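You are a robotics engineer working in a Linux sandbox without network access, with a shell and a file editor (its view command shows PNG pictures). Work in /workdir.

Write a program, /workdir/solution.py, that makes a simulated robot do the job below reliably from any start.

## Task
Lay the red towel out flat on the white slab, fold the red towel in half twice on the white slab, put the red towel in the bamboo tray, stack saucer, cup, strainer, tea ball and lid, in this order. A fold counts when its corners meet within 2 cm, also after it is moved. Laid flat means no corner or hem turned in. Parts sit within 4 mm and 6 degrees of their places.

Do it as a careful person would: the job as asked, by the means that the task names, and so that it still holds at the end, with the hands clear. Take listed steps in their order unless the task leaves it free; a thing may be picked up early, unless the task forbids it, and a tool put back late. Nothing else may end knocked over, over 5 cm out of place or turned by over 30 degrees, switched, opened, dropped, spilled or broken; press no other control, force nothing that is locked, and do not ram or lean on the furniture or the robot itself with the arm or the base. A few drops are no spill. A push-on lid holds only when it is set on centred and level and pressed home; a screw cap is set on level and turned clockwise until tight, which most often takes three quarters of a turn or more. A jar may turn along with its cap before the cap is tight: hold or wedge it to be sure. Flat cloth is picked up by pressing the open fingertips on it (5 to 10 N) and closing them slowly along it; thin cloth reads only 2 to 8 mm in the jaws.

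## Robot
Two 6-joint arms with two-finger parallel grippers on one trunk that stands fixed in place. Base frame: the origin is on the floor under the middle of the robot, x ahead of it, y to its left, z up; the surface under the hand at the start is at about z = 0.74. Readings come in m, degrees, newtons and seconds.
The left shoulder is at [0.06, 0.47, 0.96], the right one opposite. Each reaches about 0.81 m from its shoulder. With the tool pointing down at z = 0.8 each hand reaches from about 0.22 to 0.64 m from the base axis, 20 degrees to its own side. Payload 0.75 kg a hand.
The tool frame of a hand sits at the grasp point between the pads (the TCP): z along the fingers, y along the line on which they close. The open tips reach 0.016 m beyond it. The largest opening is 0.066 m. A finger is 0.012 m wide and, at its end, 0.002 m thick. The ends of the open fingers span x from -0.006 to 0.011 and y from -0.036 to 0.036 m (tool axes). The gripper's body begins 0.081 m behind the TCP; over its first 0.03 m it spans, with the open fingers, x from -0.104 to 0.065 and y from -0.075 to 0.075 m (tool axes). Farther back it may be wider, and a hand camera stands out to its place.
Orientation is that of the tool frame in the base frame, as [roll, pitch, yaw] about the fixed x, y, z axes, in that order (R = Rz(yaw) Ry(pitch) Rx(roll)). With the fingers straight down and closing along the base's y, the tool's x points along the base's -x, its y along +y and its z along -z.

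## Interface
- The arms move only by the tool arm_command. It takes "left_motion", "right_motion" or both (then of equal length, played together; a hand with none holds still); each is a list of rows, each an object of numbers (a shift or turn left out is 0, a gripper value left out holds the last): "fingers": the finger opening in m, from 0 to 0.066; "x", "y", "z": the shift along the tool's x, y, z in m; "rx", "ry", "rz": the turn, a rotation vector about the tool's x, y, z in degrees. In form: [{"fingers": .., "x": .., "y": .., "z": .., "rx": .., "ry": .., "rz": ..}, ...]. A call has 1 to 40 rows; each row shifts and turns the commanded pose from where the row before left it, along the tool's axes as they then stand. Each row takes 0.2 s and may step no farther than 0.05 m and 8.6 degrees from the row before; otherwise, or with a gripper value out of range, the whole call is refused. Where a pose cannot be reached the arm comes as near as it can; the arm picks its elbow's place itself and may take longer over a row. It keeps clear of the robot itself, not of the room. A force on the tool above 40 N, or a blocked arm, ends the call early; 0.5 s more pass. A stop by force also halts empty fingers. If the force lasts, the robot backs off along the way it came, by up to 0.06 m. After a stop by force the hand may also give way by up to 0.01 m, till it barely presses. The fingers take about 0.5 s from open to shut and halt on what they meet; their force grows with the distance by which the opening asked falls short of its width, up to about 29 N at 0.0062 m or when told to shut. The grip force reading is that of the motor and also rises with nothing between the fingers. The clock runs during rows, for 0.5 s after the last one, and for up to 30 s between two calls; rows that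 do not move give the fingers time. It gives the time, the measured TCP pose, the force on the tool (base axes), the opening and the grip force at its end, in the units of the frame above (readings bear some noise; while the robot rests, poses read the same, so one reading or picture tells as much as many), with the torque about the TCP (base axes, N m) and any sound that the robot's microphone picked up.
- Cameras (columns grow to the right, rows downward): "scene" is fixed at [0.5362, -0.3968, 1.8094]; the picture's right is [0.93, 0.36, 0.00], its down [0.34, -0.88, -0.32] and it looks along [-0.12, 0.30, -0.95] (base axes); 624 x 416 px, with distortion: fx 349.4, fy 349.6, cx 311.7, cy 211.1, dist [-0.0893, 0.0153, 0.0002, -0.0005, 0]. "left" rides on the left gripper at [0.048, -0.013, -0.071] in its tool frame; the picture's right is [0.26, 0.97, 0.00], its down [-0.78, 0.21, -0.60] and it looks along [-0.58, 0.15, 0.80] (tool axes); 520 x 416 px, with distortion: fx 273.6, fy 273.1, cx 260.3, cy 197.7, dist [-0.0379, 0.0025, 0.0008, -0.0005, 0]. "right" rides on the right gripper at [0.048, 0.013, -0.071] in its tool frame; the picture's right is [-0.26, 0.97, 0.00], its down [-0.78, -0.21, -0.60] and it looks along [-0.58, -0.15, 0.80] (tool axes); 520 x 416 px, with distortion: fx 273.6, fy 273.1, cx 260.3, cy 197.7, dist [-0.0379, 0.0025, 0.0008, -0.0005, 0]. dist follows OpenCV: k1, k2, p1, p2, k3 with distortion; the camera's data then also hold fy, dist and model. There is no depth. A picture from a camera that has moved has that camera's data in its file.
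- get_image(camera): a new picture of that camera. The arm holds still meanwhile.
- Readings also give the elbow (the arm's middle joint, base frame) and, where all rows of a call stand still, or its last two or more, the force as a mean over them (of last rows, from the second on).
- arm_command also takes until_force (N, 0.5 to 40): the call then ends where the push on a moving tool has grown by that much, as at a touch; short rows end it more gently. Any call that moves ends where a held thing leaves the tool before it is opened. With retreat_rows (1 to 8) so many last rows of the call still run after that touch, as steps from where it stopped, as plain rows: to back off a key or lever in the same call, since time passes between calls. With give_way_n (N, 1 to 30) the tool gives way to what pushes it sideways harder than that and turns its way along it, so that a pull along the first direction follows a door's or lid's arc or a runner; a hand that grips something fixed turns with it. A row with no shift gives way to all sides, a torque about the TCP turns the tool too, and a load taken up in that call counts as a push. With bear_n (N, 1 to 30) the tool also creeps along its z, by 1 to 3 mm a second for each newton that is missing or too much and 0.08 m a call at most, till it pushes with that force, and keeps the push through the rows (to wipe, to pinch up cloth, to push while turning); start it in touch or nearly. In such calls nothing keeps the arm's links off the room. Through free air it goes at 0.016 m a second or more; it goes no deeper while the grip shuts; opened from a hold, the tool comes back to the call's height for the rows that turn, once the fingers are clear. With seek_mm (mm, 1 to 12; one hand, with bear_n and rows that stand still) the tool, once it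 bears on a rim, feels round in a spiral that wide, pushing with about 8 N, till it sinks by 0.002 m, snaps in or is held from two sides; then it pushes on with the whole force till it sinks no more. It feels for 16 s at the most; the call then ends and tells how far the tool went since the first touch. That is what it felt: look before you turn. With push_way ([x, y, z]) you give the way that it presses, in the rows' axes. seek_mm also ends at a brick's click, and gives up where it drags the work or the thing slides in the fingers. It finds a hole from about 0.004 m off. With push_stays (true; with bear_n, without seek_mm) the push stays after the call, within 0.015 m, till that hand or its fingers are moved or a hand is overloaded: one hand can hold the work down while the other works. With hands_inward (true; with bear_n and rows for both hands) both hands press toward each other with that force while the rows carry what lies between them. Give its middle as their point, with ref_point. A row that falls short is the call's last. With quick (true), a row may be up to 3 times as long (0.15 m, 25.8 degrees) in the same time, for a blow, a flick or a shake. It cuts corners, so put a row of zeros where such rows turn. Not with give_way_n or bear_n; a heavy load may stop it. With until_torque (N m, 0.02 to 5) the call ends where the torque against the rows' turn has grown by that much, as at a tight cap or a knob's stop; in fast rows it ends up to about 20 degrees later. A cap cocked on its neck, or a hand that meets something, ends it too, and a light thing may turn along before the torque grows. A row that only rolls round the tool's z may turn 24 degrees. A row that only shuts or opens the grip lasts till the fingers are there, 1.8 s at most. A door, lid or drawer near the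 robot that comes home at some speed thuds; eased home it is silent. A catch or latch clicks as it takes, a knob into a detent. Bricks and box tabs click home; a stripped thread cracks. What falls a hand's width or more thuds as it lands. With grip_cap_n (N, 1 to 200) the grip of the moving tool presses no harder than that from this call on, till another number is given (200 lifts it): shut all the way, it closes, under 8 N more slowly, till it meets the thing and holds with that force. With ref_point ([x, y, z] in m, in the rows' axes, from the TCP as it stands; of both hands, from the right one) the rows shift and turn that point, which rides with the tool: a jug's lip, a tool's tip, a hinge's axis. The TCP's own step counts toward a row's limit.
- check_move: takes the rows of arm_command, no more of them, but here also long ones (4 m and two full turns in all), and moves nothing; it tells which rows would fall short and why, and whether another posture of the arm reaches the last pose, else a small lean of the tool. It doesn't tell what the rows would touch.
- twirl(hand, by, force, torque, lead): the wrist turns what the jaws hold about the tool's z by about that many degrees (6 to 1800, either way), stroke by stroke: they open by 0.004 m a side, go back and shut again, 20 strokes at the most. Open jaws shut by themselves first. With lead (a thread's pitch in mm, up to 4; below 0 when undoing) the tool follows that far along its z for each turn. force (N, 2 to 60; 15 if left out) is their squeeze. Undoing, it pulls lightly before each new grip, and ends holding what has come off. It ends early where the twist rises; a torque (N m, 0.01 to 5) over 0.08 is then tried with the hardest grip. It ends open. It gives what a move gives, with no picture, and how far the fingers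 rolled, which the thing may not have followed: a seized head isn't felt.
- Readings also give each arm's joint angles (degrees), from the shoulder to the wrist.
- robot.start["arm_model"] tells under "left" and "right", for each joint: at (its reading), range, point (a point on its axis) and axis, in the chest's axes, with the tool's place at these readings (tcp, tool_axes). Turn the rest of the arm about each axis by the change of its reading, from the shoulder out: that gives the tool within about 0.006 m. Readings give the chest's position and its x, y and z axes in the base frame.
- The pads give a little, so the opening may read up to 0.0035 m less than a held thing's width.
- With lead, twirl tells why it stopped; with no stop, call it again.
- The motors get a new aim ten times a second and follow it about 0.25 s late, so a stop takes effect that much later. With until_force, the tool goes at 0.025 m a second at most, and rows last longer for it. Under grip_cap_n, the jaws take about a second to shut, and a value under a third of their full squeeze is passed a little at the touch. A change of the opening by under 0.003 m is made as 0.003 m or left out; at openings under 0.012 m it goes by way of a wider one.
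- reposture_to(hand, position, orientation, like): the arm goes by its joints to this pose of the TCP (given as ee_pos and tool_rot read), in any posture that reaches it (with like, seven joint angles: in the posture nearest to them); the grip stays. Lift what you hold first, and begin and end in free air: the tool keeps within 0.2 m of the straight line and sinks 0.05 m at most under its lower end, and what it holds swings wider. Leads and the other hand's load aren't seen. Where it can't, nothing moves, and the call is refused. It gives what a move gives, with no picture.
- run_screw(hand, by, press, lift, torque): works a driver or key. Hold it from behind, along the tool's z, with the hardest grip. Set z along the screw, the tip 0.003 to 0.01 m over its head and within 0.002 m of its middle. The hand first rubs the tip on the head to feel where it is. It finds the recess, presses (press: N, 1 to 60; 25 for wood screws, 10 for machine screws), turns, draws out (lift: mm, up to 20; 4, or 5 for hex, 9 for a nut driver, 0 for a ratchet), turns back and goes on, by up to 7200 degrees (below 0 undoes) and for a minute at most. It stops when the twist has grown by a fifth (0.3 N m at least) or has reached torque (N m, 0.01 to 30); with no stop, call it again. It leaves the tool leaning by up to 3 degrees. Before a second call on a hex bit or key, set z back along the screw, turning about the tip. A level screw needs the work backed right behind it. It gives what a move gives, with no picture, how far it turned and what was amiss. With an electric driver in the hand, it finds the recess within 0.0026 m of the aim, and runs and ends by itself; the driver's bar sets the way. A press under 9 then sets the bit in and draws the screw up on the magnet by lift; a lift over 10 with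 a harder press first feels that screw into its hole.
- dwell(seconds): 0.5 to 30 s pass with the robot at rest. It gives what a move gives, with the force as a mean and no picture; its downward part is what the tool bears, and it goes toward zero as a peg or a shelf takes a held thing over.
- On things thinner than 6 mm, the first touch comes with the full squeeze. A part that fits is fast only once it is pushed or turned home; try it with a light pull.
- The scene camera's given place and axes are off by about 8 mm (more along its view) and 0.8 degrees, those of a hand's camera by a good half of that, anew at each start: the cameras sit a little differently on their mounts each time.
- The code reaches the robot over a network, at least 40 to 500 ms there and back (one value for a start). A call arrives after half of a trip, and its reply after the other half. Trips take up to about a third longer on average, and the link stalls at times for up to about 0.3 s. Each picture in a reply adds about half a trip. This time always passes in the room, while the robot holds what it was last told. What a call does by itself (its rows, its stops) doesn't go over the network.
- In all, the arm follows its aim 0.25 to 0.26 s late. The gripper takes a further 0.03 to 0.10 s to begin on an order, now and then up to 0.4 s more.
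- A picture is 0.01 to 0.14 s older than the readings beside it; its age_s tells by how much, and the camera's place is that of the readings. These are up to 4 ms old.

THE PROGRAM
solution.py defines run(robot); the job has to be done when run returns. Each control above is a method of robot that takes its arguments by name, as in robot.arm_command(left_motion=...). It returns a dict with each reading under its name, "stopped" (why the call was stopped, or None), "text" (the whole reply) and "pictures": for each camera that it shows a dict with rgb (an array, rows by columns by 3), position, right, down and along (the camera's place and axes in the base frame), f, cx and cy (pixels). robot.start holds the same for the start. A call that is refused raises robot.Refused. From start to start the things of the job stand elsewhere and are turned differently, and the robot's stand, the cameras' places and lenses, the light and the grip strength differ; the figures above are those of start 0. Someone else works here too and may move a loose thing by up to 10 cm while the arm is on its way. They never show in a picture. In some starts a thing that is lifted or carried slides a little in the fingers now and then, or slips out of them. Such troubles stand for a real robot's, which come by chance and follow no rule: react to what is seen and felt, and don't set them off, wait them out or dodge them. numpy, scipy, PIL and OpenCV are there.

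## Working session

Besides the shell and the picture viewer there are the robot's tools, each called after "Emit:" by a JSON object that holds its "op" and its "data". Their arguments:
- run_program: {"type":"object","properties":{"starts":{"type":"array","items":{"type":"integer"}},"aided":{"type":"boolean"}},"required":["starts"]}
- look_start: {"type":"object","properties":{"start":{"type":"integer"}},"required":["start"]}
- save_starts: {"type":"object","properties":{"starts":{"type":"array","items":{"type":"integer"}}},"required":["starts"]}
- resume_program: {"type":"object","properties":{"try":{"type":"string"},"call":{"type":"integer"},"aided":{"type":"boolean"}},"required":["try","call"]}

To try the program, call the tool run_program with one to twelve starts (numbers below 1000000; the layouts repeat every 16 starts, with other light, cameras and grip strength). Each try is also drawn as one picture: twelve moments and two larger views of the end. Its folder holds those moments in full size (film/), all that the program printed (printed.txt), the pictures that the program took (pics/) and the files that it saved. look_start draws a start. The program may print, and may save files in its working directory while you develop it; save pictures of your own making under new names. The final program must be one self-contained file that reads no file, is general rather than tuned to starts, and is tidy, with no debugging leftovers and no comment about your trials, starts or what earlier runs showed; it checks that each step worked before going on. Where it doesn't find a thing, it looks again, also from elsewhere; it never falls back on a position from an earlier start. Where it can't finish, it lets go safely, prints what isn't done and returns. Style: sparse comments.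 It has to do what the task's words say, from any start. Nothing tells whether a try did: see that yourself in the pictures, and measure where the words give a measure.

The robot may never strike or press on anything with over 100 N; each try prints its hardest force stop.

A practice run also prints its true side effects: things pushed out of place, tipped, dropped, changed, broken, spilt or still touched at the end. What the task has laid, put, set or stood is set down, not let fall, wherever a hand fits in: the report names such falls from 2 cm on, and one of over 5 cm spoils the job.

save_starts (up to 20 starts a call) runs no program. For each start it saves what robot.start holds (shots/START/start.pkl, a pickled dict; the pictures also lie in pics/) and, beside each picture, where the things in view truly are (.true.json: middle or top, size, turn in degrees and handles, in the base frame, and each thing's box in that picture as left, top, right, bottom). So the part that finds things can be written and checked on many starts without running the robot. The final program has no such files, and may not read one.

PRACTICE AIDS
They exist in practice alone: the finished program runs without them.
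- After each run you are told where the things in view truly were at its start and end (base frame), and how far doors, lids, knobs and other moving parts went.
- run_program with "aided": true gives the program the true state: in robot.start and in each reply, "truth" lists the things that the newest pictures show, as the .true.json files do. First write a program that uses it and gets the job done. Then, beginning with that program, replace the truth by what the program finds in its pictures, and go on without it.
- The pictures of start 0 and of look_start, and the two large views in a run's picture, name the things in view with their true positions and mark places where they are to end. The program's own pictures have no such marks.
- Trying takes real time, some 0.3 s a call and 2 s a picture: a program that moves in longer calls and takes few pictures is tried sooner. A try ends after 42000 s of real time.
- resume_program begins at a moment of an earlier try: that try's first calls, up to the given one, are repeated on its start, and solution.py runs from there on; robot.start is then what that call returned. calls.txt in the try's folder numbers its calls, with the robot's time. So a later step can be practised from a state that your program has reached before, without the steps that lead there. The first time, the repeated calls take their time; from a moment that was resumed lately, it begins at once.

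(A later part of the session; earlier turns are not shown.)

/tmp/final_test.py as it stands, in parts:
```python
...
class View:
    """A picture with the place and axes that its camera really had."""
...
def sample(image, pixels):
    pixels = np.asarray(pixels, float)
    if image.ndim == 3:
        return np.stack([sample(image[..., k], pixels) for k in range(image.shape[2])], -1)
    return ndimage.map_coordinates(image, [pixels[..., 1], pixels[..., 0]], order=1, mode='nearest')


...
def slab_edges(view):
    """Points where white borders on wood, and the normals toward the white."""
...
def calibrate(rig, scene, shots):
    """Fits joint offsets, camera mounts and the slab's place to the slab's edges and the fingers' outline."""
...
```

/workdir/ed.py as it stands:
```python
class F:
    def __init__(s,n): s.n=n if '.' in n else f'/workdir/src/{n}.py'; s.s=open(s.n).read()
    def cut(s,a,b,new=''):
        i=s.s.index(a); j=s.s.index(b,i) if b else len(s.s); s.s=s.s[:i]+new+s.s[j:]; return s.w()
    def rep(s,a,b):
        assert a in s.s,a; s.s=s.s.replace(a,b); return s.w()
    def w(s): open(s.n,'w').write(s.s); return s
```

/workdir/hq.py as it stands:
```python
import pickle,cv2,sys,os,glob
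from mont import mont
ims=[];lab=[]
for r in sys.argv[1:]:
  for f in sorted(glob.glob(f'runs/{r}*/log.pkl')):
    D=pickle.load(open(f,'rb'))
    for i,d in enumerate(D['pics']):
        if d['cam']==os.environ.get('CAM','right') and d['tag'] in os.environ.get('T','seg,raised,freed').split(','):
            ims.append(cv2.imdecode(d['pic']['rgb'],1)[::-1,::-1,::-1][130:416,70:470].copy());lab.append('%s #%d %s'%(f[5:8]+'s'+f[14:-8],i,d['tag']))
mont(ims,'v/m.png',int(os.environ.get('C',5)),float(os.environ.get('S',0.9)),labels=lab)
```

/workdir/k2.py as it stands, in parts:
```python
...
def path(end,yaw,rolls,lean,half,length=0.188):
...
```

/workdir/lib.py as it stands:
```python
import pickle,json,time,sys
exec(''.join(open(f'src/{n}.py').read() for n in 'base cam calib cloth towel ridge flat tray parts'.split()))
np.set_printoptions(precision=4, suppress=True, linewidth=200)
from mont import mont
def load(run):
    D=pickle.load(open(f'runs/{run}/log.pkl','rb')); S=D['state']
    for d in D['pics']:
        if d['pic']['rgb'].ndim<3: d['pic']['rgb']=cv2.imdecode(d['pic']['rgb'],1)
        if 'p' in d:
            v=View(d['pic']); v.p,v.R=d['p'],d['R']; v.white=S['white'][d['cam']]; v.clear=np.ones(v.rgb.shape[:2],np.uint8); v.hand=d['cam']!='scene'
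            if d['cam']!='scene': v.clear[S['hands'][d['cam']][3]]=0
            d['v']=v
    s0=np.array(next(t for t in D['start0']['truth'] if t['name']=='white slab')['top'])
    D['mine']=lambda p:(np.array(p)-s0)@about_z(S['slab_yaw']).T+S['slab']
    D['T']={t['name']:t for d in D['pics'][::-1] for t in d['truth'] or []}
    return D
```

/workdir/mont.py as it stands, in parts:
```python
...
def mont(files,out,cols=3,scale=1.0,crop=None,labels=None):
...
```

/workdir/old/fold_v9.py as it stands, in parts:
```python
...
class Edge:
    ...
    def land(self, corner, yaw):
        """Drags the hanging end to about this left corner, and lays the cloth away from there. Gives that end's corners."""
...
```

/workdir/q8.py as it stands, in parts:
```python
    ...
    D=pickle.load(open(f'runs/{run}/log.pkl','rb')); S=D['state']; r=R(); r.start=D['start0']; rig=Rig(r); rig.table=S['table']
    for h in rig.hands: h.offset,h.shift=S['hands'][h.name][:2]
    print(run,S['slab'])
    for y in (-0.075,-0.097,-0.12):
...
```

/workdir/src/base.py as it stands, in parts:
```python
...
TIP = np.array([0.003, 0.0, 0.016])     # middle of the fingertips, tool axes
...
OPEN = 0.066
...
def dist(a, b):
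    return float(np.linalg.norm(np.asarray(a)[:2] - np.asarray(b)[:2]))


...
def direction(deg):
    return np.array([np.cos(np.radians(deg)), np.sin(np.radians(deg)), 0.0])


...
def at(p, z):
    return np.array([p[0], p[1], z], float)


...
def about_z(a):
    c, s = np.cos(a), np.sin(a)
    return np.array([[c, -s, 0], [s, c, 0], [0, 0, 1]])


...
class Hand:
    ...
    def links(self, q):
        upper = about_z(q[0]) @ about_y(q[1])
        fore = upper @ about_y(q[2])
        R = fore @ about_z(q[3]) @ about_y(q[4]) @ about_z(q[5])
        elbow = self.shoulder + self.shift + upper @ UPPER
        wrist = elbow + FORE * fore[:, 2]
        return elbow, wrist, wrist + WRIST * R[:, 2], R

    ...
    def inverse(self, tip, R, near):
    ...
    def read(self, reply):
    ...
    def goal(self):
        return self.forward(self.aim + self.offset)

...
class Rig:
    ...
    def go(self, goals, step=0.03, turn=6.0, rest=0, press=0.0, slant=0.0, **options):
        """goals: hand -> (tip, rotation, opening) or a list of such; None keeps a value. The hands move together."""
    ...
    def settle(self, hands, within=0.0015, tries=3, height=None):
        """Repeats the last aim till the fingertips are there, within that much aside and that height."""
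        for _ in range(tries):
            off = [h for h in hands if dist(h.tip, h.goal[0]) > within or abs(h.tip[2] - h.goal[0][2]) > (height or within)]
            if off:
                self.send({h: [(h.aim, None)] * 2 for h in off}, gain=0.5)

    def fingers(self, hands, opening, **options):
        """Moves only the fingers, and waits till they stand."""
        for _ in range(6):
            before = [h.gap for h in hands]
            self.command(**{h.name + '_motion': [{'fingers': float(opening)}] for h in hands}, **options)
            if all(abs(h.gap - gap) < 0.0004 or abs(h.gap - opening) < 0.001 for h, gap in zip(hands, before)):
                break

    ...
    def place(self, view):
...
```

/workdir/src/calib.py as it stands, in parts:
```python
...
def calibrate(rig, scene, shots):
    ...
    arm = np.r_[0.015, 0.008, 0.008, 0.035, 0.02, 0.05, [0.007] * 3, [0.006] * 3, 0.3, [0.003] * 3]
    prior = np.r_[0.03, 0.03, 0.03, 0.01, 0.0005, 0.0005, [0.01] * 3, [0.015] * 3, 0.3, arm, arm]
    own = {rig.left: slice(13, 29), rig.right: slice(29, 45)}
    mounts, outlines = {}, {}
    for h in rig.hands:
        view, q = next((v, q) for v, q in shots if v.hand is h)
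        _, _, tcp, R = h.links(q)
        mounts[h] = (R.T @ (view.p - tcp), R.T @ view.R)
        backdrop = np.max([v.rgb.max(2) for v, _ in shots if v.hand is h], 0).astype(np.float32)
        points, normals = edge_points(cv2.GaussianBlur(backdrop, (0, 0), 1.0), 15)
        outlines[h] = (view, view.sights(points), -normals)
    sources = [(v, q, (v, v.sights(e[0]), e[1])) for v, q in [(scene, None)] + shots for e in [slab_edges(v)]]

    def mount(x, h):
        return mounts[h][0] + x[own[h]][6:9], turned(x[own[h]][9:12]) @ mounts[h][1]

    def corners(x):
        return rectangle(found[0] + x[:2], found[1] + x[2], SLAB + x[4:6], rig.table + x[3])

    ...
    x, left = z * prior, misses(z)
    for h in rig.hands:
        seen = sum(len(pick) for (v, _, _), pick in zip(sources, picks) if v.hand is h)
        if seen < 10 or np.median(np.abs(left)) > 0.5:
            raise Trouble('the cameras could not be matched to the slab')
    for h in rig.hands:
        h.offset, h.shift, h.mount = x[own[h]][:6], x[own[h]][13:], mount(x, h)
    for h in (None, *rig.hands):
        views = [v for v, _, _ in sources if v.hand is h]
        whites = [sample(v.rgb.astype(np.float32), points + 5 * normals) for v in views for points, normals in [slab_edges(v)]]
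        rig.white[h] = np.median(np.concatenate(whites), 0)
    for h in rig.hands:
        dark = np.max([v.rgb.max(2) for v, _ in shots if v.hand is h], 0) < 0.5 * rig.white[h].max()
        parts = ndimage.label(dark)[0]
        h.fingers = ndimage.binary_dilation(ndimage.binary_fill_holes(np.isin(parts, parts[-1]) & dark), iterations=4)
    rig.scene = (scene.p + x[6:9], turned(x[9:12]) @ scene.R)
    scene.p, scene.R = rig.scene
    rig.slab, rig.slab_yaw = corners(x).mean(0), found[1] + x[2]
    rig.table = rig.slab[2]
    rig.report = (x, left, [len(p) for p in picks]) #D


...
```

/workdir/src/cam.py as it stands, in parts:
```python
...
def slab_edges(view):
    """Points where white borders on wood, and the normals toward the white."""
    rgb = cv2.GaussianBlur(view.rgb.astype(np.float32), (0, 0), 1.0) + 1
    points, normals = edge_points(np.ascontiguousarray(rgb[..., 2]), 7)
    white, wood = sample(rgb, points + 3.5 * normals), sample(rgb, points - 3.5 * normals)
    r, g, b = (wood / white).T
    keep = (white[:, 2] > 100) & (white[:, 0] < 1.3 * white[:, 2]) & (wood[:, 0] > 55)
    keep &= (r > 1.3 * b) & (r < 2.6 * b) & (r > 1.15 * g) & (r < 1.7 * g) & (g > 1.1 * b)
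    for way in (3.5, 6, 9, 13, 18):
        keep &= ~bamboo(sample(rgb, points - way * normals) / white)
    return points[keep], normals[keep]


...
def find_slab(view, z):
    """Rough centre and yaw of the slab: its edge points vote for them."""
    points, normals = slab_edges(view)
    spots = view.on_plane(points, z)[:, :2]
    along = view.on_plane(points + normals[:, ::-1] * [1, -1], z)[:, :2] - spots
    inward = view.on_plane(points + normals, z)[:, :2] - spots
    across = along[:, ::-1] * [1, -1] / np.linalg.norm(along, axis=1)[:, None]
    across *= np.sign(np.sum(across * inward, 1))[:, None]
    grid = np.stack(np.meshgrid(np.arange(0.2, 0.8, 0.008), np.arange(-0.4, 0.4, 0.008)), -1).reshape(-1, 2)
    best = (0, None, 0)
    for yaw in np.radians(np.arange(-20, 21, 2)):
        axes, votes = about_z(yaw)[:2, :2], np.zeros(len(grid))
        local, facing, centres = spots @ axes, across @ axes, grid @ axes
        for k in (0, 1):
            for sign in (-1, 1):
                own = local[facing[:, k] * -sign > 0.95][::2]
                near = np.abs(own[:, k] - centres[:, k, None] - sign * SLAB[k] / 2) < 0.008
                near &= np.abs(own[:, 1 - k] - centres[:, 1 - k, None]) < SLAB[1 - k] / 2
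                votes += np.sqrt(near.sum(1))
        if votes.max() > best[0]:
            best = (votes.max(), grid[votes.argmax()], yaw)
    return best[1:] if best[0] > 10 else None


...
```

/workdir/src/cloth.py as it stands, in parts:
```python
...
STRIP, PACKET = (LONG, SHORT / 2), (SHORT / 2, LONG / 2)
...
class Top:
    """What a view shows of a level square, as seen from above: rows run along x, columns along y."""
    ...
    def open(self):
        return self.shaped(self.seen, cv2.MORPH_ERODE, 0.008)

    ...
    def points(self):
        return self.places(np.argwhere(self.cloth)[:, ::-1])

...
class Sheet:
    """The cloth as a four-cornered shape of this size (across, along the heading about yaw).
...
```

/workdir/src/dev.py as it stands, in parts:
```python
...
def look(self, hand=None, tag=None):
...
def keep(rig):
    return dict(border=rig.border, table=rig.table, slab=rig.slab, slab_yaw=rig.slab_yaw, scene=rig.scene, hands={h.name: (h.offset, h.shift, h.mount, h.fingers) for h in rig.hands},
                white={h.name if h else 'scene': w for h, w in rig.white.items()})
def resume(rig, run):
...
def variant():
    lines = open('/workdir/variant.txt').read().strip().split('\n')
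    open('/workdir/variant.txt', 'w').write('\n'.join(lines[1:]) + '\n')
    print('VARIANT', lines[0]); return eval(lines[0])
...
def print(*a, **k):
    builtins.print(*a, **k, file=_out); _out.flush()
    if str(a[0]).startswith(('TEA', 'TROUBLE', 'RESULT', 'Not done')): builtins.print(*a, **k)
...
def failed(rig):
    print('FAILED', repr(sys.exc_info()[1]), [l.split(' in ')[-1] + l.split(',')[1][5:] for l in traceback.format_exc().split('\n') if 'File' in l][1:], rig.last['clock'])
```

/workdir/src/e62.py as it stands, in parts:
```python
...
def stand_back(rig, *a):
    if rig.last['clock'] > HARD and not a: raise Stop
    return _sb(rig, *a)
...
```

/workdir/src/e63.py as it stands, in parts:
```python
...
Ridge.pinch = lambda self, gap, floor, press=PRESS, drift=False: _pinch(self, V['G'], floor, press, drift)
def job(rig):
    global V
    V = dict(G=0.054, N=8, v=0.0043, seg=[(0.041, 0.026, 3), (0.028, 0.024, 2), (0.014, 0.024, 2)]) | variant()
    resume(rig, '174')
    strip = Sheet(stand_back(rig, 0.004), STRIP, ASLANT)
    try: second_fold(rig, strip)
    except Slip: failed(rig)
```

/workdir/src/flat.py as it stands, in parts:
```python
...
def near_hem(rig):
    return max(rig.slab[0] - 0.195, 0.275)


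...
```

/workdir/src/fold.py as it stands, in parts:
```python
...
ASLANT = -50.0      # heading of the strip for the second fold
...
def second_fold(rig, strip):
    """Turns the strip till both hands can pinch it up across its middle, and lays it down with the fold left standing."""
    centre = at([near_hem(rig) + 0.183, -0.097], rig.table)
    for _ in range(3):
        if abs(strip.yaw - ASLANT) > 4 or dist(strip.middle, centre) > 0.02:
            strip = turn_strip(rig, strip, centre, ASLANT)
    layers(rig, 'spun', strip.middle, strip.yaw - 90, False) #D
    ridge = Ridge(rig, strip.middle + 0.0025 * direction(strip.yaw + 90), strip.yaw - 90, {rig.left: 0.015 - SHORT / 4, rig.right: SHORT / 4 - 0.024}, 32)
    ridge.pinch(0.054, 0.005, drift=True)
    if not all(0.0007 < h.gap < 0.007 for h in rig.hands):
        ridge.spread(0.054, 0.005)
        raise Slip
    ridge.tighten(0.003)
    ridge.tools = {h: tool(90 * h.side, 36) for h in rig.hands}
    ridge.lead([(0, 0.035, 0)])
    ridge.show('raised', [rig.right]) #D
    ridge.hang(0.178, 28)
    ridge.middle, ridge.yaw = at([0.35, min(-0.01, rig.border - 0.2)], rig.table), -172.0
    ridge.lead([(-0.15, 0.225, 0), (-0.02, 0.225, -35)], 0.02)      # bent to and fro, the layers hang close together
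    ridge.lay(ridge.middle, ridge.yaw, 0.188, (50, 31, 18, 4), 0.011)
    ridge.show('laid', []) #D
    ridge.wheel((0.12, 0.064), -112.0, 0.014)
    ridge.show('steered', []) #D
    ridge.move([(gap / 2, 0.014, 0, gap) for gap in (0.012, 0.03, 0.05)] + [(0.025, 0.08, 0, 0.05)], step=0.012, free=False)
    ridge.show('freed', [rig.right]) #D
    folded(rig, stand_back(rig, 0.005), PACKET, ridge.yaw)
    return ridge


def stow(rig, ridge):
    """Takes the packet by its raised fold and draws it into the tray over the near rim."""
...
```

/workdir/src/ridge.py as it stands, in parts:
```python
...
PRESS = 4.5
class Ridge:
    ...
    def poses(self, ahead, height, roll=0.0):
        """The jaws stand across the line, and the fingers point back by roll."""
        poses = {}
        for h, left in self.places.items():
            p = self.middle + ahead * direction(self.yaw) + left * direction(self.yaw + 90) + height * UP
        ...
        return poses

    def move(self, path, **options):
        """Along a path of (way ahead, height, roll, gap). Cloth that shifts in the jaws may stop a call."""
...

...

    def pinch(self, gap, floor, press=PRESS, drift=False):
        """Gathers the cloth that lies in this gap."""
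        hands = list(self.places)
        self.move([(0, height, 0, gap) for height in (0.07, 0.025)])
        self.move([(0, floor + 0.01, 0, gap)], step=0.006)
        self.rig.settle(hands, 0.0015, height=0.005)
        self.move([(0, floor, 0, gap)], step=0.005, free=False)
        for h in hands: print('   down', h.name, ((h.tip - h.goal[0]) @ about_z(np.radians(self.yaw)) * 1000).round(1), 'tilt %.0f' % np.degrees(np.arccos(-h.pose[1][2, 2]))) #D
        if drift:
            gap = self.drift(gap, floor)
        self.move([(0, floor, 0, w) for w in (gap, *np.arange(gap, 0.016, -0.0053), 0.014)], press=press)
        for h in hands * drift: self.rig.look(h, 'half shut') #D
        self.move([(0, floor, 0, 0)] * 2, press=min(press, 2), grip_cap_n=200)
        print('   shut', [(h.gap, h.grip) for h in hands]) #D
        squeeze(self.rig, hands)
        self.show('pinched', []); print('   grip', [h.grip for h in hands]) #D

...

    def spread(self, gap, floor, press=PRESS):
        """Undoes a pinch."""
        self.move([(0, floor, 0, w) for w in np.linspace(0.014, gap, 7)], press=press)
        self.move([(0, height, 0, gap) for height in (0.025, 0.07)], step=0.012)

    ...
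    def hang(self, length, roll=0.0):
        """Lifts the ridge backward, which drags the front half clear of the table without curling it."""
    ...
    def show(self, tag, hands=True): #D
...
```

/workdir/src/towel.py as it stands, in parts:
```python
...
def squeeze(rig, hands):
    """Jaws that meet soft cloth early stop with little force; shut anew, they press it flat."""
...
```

View /workdir/v/m.png

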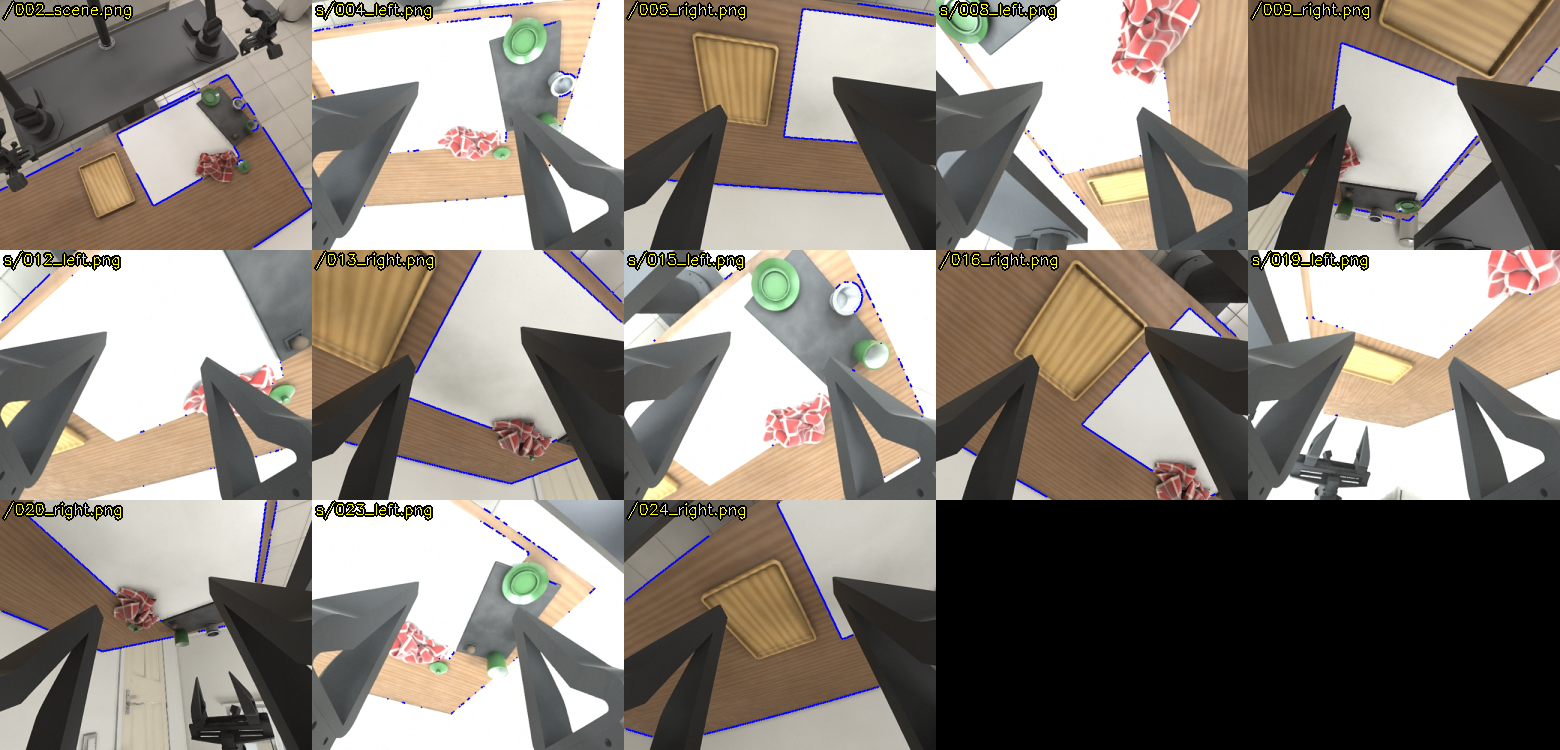

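```bash
cd /workdir; cat > q10.py <<'E'
exec(open('lib.py').read())
for f,pts in (('008_left',dict(wood=(440,150),wood2=(330,260),bamboo=(310,305),rim=(300,290),cloth=(350,60),slab=(200,100),finger=(60,260))),('019_left',dict(wood=(300,200),wood2=(480,110),bamboo=(220,180))),('012_left',dict(wood=(280,340),wood2=(80,40),bamboo=(110,310))),('005_right',dict(wood=(200,260),bamboo=(180,130),slab=(330,100)))):
    im=cv2.GaussianBlur(cv2.imread(f'runs/177_start108/pics/{f}.png')[...,::-1].astype(np.float32),(0,0),1.5)
    print(f,{k:(im[p[1],p[0]].round().tolist(),round(float((im[p[1],p[0],1]-im[p[1],p[0],2])/(im[p[1],p[0],0]-im[p[1],p[0],1]+1e-3)),2)) for k,p in pts.items()})
import glob
W=[]
for f in sorted(glob.glob('runs/1[67]*/log.pkl')):
    try: S=pickle.load(open(f,'rb'))
    except: continue
    for cam in ('left','right','scene'):
        d=next((d for d in S['pics'][:13] if d['cam']==cam),None)
        if d is None or d['tag']!='survey': continue
        class V: rgb=cv2.imdecode(d['pic']['rgb'],1)
        p,n=slab_edges(V); w=np.median(sample(V.rgb.astype(np.float32),p-6*n),0); wh=S['state']['white'][cam]; r,g,b=w/wh
        W.append((round(float(w[0])),f[5:-8],cam,len(p),round(float((g-b)/(r-g)),2),round(float(r/b),2),round(float(r/g),2)))
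print(len(W)); [print(w) for w in sorted(W)[-8:]]
E
python3 q10.py
```

```text
008_left {'wood': ([197.0, 163.0, 129.0], 0.99), 'wood2': ([254.0, 252.0, 248.0], 2.24), 'bamboo': ([254.0, 254.0, 179.0], 168.61), 'rim': ([207.0, 176.0, 120.0], 1.83), 'cloth': ([182.0, 103.0, 102.0], 0.02), 'slab': ([255.0, 254.0, 255.0], -0.45), 'finger': ([79.0, 82.0, 84.0], 0.57)}
019_left {'wood': ([210.0, 175.0, 138.0], 1.07), 'wood2': ([226.0, 187.0, 147.0], 1.03), 'bamboo': ([255.0, 255.0, 192.0], 342.41)}
012_left {'wood': ([223.0, 188.0, 151.0], 1.05), 'wood2': ([197.0, 197.0, 187.0], -58.59), 'bamboo': ([253.0, 241.0, 162.0], 6.41)}
005_right {'wood': ([129.0, 101.0, 76.0], 0.88), 'bamboo': ([194.0, 157.0, 102.0], 1.48), 'slab': ([232.0, 231.0, 220.0], 6.29)}
285
(180, '165_start54', 'right', 1169, 0.77, 1.58, 1.26)
(181, '160_start4', 'scene', 941, 0.7, 1.55, 1.26)
(185, '166_start63', 'left', 1375, 0.76, 1.55, 1.25)
(185, '177_start111', 'left', 1259, 0.77, 1.54, 1.25)
(187, '161_start35', 'right', 1156, 0.68, 1.62, 1.29)
(187, '173_start88', 'left', 1235, 0.74, 1.53, 1.25)
(201, '165_start45', 'right', 1317, 0.79, 1.58, 1.26)
(202, '160_start3', 'scene', 1133, 0.74, 1.65, 1.29)
```

```bash
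cd /workdir; cat > /tmp/p.py <<'E'
import sys; sys.path.insert(0,'/workdir')
from ed import F
F('cam').rep('"""Points where white borders on wood, and the normals toward the white."""','"""Points where white borders on wood, the normals toward the white, and its colour."""')
F('cam').rep('sample(rgb, points + 3.5 * normals)','sample(rgb, points + 5 * normals)')
F('cam').rep('''    for way in (3.5, 6, 9, 13, 18):''','''    if keep.any() and np.median(white[keep]) > 250:     # overexposed white hides the colour cast, but the wood shows it
        white[:, 1] *= np.clip(np.percentile((1.8 * g / (0.8 * r + b))[keep], 40), 1, 1.04)
    for way in (3.5, 6, 9, 13, 18):''')
F('cam').rep('return points[keep], normals[keep]','return points[keep], normals[keep], white[keep] - 1')
F('cam').rep('    points, normals = slab_edges(view)','    points, normals, _ = slab_edges(view)')
F('calib').cut('        views = [v for v, _, _ in sources if v.hand is h]','    for h in rig.hands:\n        dark','''        rig.white[h] = np.median(np.concatenate([slab_edges(v)[2] for v, _, _ in sources if v.hand is h]), 0)
''')
F('calib').rep('''        dark = np.max([v.rgb.max(2) for v, _ in shots if v.hand is h], 0) < 0.5 * rig.white[h].max()
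''','''        backdrop = np.max([v.rgb.max(2) for v, _ in shots if v.hand is h], 0)
        dark = backdrop < max(0.5 * rig.white[h].max(), 2 * np.percentile(backdrop, 8))
''')
F('dev').rep('(h.offset, h.shift, h.mount, h.fingers) for','(h.offset, h.shift, h.mount, getattr(h, "fingers", None)) for')
E
python3 /tmp/p.py; cat > q11.py <<'E'
exec(open('lib.py').read())
import glob
class R: pass
def pic(f): return dict(json.load(open(f[:-3]+'json')),rgb=np.ascontiguousarray(cv2.imread(f)[...,::-1]))
D=pickle.load(open('runs/174_start92/log.pkl','rb')); r=R(); r.start=D['start0']; rig=Rig(r)
fs=sorted(glob.glob('runs/177_start108/pics/*.png'))[3:16]
scene=View(pic(fs[0])); shots=[]
for f in fs[1:]:
    h=rig.left if 'left' in f else rig.right; v=View(pic(f),h)
    v0=View(D['start0']['pictures'][h.name]); _,_,tcp,Rt=h.links(h.q); mp,mR=Rt.T@(v0.p-tcp),Rt.T@v0.R
    Rn=v.R@mR.T; shots.append((v,h.inverse(v.p-Rn@mp+Rn@TIP,Rn,np.array([0,0,1,0,1.,0]))))
calibrate(rig,scene,shots); print(rig.slab,rig.report[2],np.median(abs(rig.report[1])),rig.white)
ims=[]
for h in rig.hands:
    im=next(v for v,_ in shots if v.hand is h).rgb[...,::-1].copy(); im[h.fingers,2]=255; ims.append(im)
v=shots[2][0]; h=v.hand; h.q=shots[2][1]; rig.place(v); top=Top(v,np.array([0.6,0.2,0.745]),0.208,0.001); im=np.clip(top.rgb*225,0,255).astype(np.uint8)[...,::-1].copy(); im[top.cloth,1]=255; ims.append(cv2.resize(im,(520,416)))
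mont(ims,'v/m.png',3,0.7)
for run in ('165_start45','160_start3','177_start111','173_start88','161_start35','174_start93'):
    D=load(run); r=R(); r.start=D['start0']; rig=Rig(r); H={h.name:h for h in rig.hands}
    calibrate(rig,View(D['pics'][0]['pic']),[(View(d['pic'],H[d['cam']]),d['q'][d['cam']]) for d in D['pics'][1:13]])
    S=D['state']; print(run,(rig.slab-S['slab'])*1000,[(rig.white[h]/S['white'][h.name if h else 'scene']).round(3).tolist() for h in rig.white],[round(h.fingers.sum()/S['hands'][h.name][3].sum(),2) for h in rig.hands])
E
python3 q11.py
```

```text
[0.4528 0.0835 0.7393] [3, 4, 3, 3, 3, 4, 4, 2, 3, 3, 3, 2, 2, 6, 6] 0.08465745904659117 {None: array([197.0564, 187.3585, 177.2082], dtype=float32), <__main__.Hand object at 0x7fa3e6294440>: array([254.5273, 259.576 , 254.4771], dtype=float32), <__main__.Hand object at 0x7fa3e63cf890>: array([198.2415, 193.6013, 183.7526], dtype=float32)}
165_start45 [-0.0535 -0.093   0.0547] [[1.0, 0.9990000128746033, 0.9990000128746033], [1.0, 1.0, 1.0010000467300415], [1.0010000467300415, 1.0, 1.0]] [np.float64(1.0), np.float64(1.0)]
160_start3 [-0.0197  0.0165 -0.0014] [[0.996999979019165, 0.9990000128746033, 0.9950000047683716], [1.0019999742507935, 1.0010000467300415, 1.0010000467300415], [1.0010000467300415, 1.0010000467300415, 0.9990000128746033]] [np.float64(1.0), np.float64(1.0)]
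177_start111 [-0.0362  0.2433  0.6776] [[0.9959999918937683, 0.9940000176429749, 0.9990000128746033], [0.9990000128746033, 1.0010000467300415, 1.0010000467300415], [0.9990000128746033, 1.0019999742507935, 1.003000020980835]] [np.float64(1.01), np.float64(1.0)]
173_start88 [-0.038   0.0059 -0.0712] [[1.0019999742507935, 1.00600004196167, 1.00600004196167], [1.0019999742507935, 1.0019999742507935, 1.0], [1.0010000467300415, 1.0, 0.9990000128746033]] [np.float64(1.0), np.float64(1.0)]
161_start35 [-0.0353  0.0612  0.075 ] [[1.0010000467300415, 0.9990000128746033, 0.9990000128746033], [1.0019999742507935, 1.0, 1.0], [0.9990000128746033, 0.996999979019165, 0.996999979019165]] [np.float64(1.03), np.float64(1.0)]
174_start93 [ 0.0639  0.0897 -0.0513] [[0.996999979019165, 0.9959999918937683, 0.9950000047683716], [0.9980000257492065, 0.9980000257492065, 0.9990000128746033], [0.996999979019165, 0.9980000257492065, 0.9980000257492065]] [np.float64(1.0), np.float64(1.0)]
```

View /workdir/v/m.png

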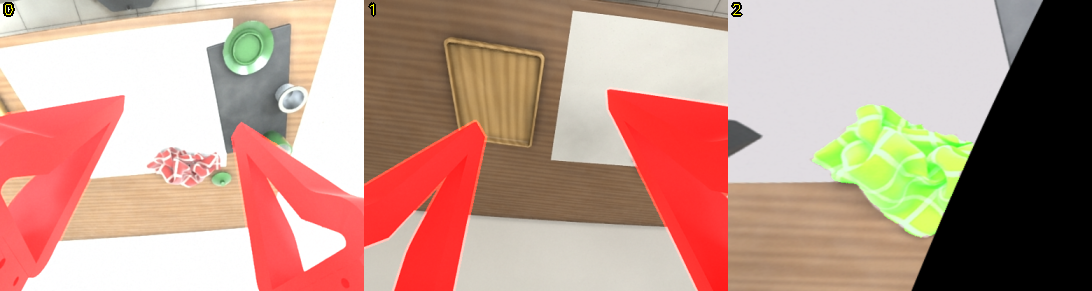

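```bash
cd /workdir; cp src/ridge.py old/ridge_v13.py; cp src/fold.py old/fold_v13.py; cat > /tmp/p.py <<'E'
import sys; sys.path.insert(0,'/workdir')
from ed import F
F('ridge').cut('    def pinch(self, gap','    def spread(self','''    def land(self, gap, floor, above=0.07):
        self.move([(0, height, 0, gap) for height in (above, 0.025)])
        self.move([(0, floor + 0.01, 0, gap)], step=0.006)
        self.rig.settle(list(self.places), 0.0015, height=0.005)
        self.move([(0, floor, 0, gap)], step=0.005, free=False)
        for h in self.places: print('   down', h.name, ((h.tip - h.goal[0]) @ about_z(np.radians(self.yaw)) * 1000).round(1), 'tilt %.0f' % np.degrees(np.arccos(-h.pose[1][2, 2]))) #D

    def shut(self, floor, press=2.0):
        self.move([(0, floor, 0, 0)] * 2, press=press)
        print('   shut', [(h.gap, h.grip) for h in self.places]) #D
        squeeze(self.rig, list(self.places))
        self.show('pinched', []); print('   grip', [h.grip for h in self.places]) #D

    def pinch(self, gap, floor, press=PRESS):
        """Gathers the cloth that lies in this gap."""
        self.land(gap, floor)
        self.move([(0, floor, 0, w) for w in (gap, *np.arange(gap, 0.016, -0.0053), 0.014)], press=press)
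        self.shut(floor, min(press, 2))

    def drift(self, gaps, length, floor, **options):
        """Closes the jaws while the cloth slides sideways: the table then can't hold a lower layer back."""
        goals, start, aside = {h: [] for h in self.places}, self.middle, direction(self.yaw - 90)
        for gap, way in zip(gaps, np.r_[0, np.linspace(0, length, len(gaps) - 1)]):
            self.middle = start + way * aside
            for h, pose in self.poses(0, floor).items():
                goals[h].append((*pose, gap))
        self.rig.go(goals, slant=0.2 * aside, **options)
        print('   drifted', [(h.gap, h.force[2], ((h.tip - self.poses(0, floor)[h][0]) @ about_z(np.radians(self.yaw)) * 1000).round(1)) for h in self.places]); self.rig.look(self.rig.right, 'seg') #D

    def pinch_deep(self, floor):
        """Raises a low crease in both layers of folded cloth, then gathers it into a fold so tall that the inner layer can't slip out."""
        self.land(0.045, floor)
        self.drift([0.045] * 3 + [V['g1']] * 6, V['d1'], floor, press=8, grip_cap_n=7)
        self.move([(0, 0.03, 0, 0.03)], step=0.007, grip_cap_n=200)
        self.land(OPEN, floor, 0.03)
        self.rig.look(self.rig.right, 'seg') #D
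        self.drift([OPEN] * 2 + [*np.linspace(OPEN, 0.044, 6)], V['d2'], floor, press=V['N2'])
        self.drift(np.linspace(0.044, 0.014, 7), V['d3'], floor, press=V['N3'])
        self.shut(floor)

''')
F('fold').rep('centre = at([near_hem(rig) + 0.183, -0.097], rig.table)','centre = at([min(near_hem(rig) + 0.168, 0.456), -0.095], rig.table)')
F('fold').rep('dist(strip.middle, centre) > 0.02:','dist(strip.middle, centre) > 0.017:')
F('fold').rep('ridge.pinch(0.054, 0.005, drift=True)','ridge.pinch_deep(0.005)')
F('fold').rep('ridge.spread(0.054, 0.005)','ridge.spread(OPEN, 0.005)')
F('fold').rep('0.0007 < h.gap < 0.007 for','0.0007 < h.gap < 0.012 for')
F('fold').rep('strip.middle + 0.0025 * direction(strip.yaw + 90)','strip.middle')
F('fold').rep('ridge.hang(0.178, 28)','ridge.hang(0.164, 28)')
F('fold').rep('[(-0.15, 0.225, 0), (-0.02, 0.225, -35)]','[(-0.15, 0.212, 0), (-0.02, 0.212, -35)]')
F('fold').rep('ridge.yaw, 0.188,','ridge.yaw, 0.174,')
open('src/dev.py','a').write("V = dict(g1=0.026, d1=0.03, d2=0.018, d3=0.008, N2=7, N3=4.5)\n")
open('src/e63.py','w').write('''
def job(rig):
    V.update(variant())
    resume(rig, '177')
    strip = Sheet(stand_back(rig, 0.004), STRIP, ASLANT)
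    rig.leeway = 0.02
    try:
        ridge = second_fold(rig, strip)
        if V.get('stow'): stow(rig, ridge)
    except Slip: failed(rig)
''')
E
python3 /tmp/p.py; echo "{}" > variant.txt; ./mk.sh base cam calib cloth dev towel ridge flat tray fold parts tea e63; cat dog.txt; cat callat.py; for s in 110 112 114 106; do python3 callat.py 177_start$s:turn_strip; done
```

```text
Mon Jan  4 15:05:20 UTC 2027
2400
import pickle,sys
# callat.py run:picture ... : the call number before that picture
for a in sys.argv[1:]:
    r,k=a.split(':');D=pickle.load(open(f'runs/{r}/log.pkl','rb'))
    d=D['pics'][int(k)] if k.lstrip('-').isdigit() else next(d for d in D['pics'] if d['tag']==k)
    L=[l.split() for l in open(f'runs/{r}/calls.txt') if l[0].isdigit()]
    print(a,min((l for l in L if l[3]!='get_image'),key=lambda l:abs(float(l[1])-d['clock'])))
177_start110:turn_strip ['232', '373.8', 's', 'arm_command']
177_start112:turn_strip ['253', '435.1', 's', 'arm_command']
177_start114:turn_strip ['297', '597.4', 's', 'arm_command']
177_start106:turn_strip ['342', '643.5', 's', 'arm_command']
```

Emit:
{"op": "resume_program", "data": {"try": "177_start110", "call": 232, "aided": true}}

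```text
start 110: the program ran to its end; ended at 451 s after 49 calls; force stops 0; side effects: towel tray was pushed out of place; picture: runs/178_start110/film.png
truly, at the start (base frame, m): red towel middle [0.556, 0.089, 0.761], its own corners [[0.548, 0.211, 0.742], [0.506, 0.069, 0.741], [0.584, -0.026, 0.741], [0.62, 0.194, 0.741]], 25% lying open; white slab top [0.448, -0.02, 0.74], turned -90.0 degrees; towel tray top [0.449, -0.399, 0.746], turned -77.0 degrees; green saucer middle [0.31, 0.285, 0.757], turned -88.0 degrees; green tea cup middle [0.424, 0.307, 0.783], turned -13.0 degrees; tea strainer middle [0.705, 0.229, 0.761], turned 41.0 degrees; pressed tea ball middle [0.515, 0.273, 0.762], turned -89.0 degrees; green cup lid middle [0.534, 0.367, 0.766], turned 127.0 degrees; tea board middle [0.401, 0.316, 0.747], turned -88.0 degrees
truly, at the end (base frame, m): red towel middle [0.396, -0.087, 0.745], its own corners [[0.507, -0.05, 0.743], [0.477, -0.029, 0.741], [0.471, 0.001, 0.741], [0.481, -0.049, 0.741]], 30% lying open; white slab top [0.448, -0.02, 0.74], turned -90.0 degrees; towel tray top [0.364, -0.511, 0.746], turned 176.0 degrees; green saucer middle [0.31, 0.285, 0.757], turned -88.0 degrees; green tea cup middle [0.424, 0.307, 0.783], turned -13.0 degrees; tea strainer middle [0.705, 0.229, 0.761], turned 41.0 degrees; pressed tea ball middle [0.515, 0.273, 0.762], turned -89.0 degrees; green cup lid middle [0.534, 0.367, 0.766], turned 127.0 degrees; bamboo tray middle [0.364, -0.511, 0.751], turned 176.0 degrees; tea board middle [0.401, 0.316, 0.747], turned -88.0 degrees
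```

```bash
cd /workdir; cut -c1-220 runs/178_start110/mine.txt; C=3 S=1.25 python3 hq.py 178
```

```text
VARIANT {}
  [job #0 t=374] [[657, -19, 7], [360, -273, 4], [355, -278, 3], [658, -23, 1]] open 0.52 top 0.749
   sheet 1.068 yaw -50 [105. 108.  99. 106.] [-1. -2. -2. -3.] [6. 3. 5. 3.] [ -3. -10.] 140
  [turn_strip #1 t=390] [[639, -17, 7], [340, -269, 4], [336, -274, 3], [641, -21, 1]] open 0.52 top 0.749
   sheet 1.059 yaw -50 [108. 105.  83. 103.] [ 2. -4. -3. -3.] [5. 4. 5. 5.] [-3. -8.] 138
spun t=390 pairs 391 396 cross 7 6 all 397 [[-197, 63, 7], [194, 66, 4], [200, 67, 3], [-196, 67, 1]]
   down left [ 0.7 -0.5  4.8] tilt 32
   down right [-3.7  0.5  8.6] tilt 32
   drifted [(0.0251, np.float64(7.6), array([ 0. , -4.9, -0.1])), (0.0247, np.float64(6.8), array([ 2.5, -1.7,  0.2]))]
   down left [0.4 0.9 1. ] tilt 32
   down right [-1.7  0.6  1.4] tilt 32
   drifted [(0.0445, np.float64(8.1), array([-0.3, -2.5, -0.3])), (0.0422, np.float64(10.6), array([0.7, 1.1, 0.2]))]
   drifted [(0.0144, np.float64(3.0), array([ 0.5, -1.5,  0.2])), (0.0133, np.float64(8.1), array([ 0.1, -1.3,  0.4]))]
   shut [(0.0049, 3.8), (0.0057, 16.7)]
pinched t=420 pairs 309 319 cross 6 11 all 320 [[-147, 82, 6], [160, 47, 3], [171, 44, 3], [-145, 86, 1]] hands [-1, -53, 6] [-2, 44, 8] 0.0034 0.0057
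   grip [18.5, 16.7]
raised t=421 pairs 300 310 cross 6 11 all 311 [[-138, 86, 6], [160, 47, 3], [171, 44, 3], [-136, 90, 1]] hands [1, -55, 32] [1, 42, 30] 0.0034 0.0057
hang t=434 pairs 48 46 cross 31 25 all 71 [[-303, 92, 74], [-284, 62, 41], [-289, 47, 22], [-284, 73, 59]] hands [-279, -53, 205] [-282, 47, 209] 0.003 0.0049
   flung 1.3
touch t=435 pairs 42 56 cross 27 30 all 69 [[-159, 91, 4], [-178, 54, 1], [-203, 38, 1], [-154, 65, 1]] hands [-68, -56, 84] [-68, 45, 81] 0.003 0.0049
laid t=438 pairs 39 55 cross 27 30 all 68 [[-142, 88, 4], [-157, 51, 1], [-180, 31, 1], [-134, 62, 1]] hands [-7, -53, 19] [-7, 48, 20] 0.003 0.0049
steered t=442 pairs 35 49 cross 26 31 all 61 [[-143, 77, 4], [-148, 43, 1], [-173, 24, 1], [-132, 53, 1]] hands [-8, -53, 8] [-1, 41, 13] 0.003 0.0046
freed t=445 pairs 37 51 cross 26 31 all 62 [[-137, 88, 3], [-145, 52, 1], [-171, 35, 1], [-128, 63, 1]] hands [19, -55, 64] [29, 47, 73] 0.0502 0.0498
  [second_fold #15 t=451] [[506, -50, 3], [476, -29, 1], [470, 1, 1], [480, -49, 1]] open 0.3 top 0.761
   sheet 1.209 yaw -115 [111. 108. 100. 111.] [ 14. -38.  19.   3.] [ 8. 28.  5.  6.] [ -5. -27.] 210
CHECK False [[-4, 3, 17, 11, 6, -2, -13], [4, 18, 25, 31, 35, 40, 39]]
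FOLD t=451 pairs 37 51 cross 26 31 all 62 [[-79, 86, 3], [-85, 50, 1], [-110, 32, 1], [-69, 62, 1]]
FAILED Slip() ['second_fold 1724', 'folded 1684'] 451.1
```

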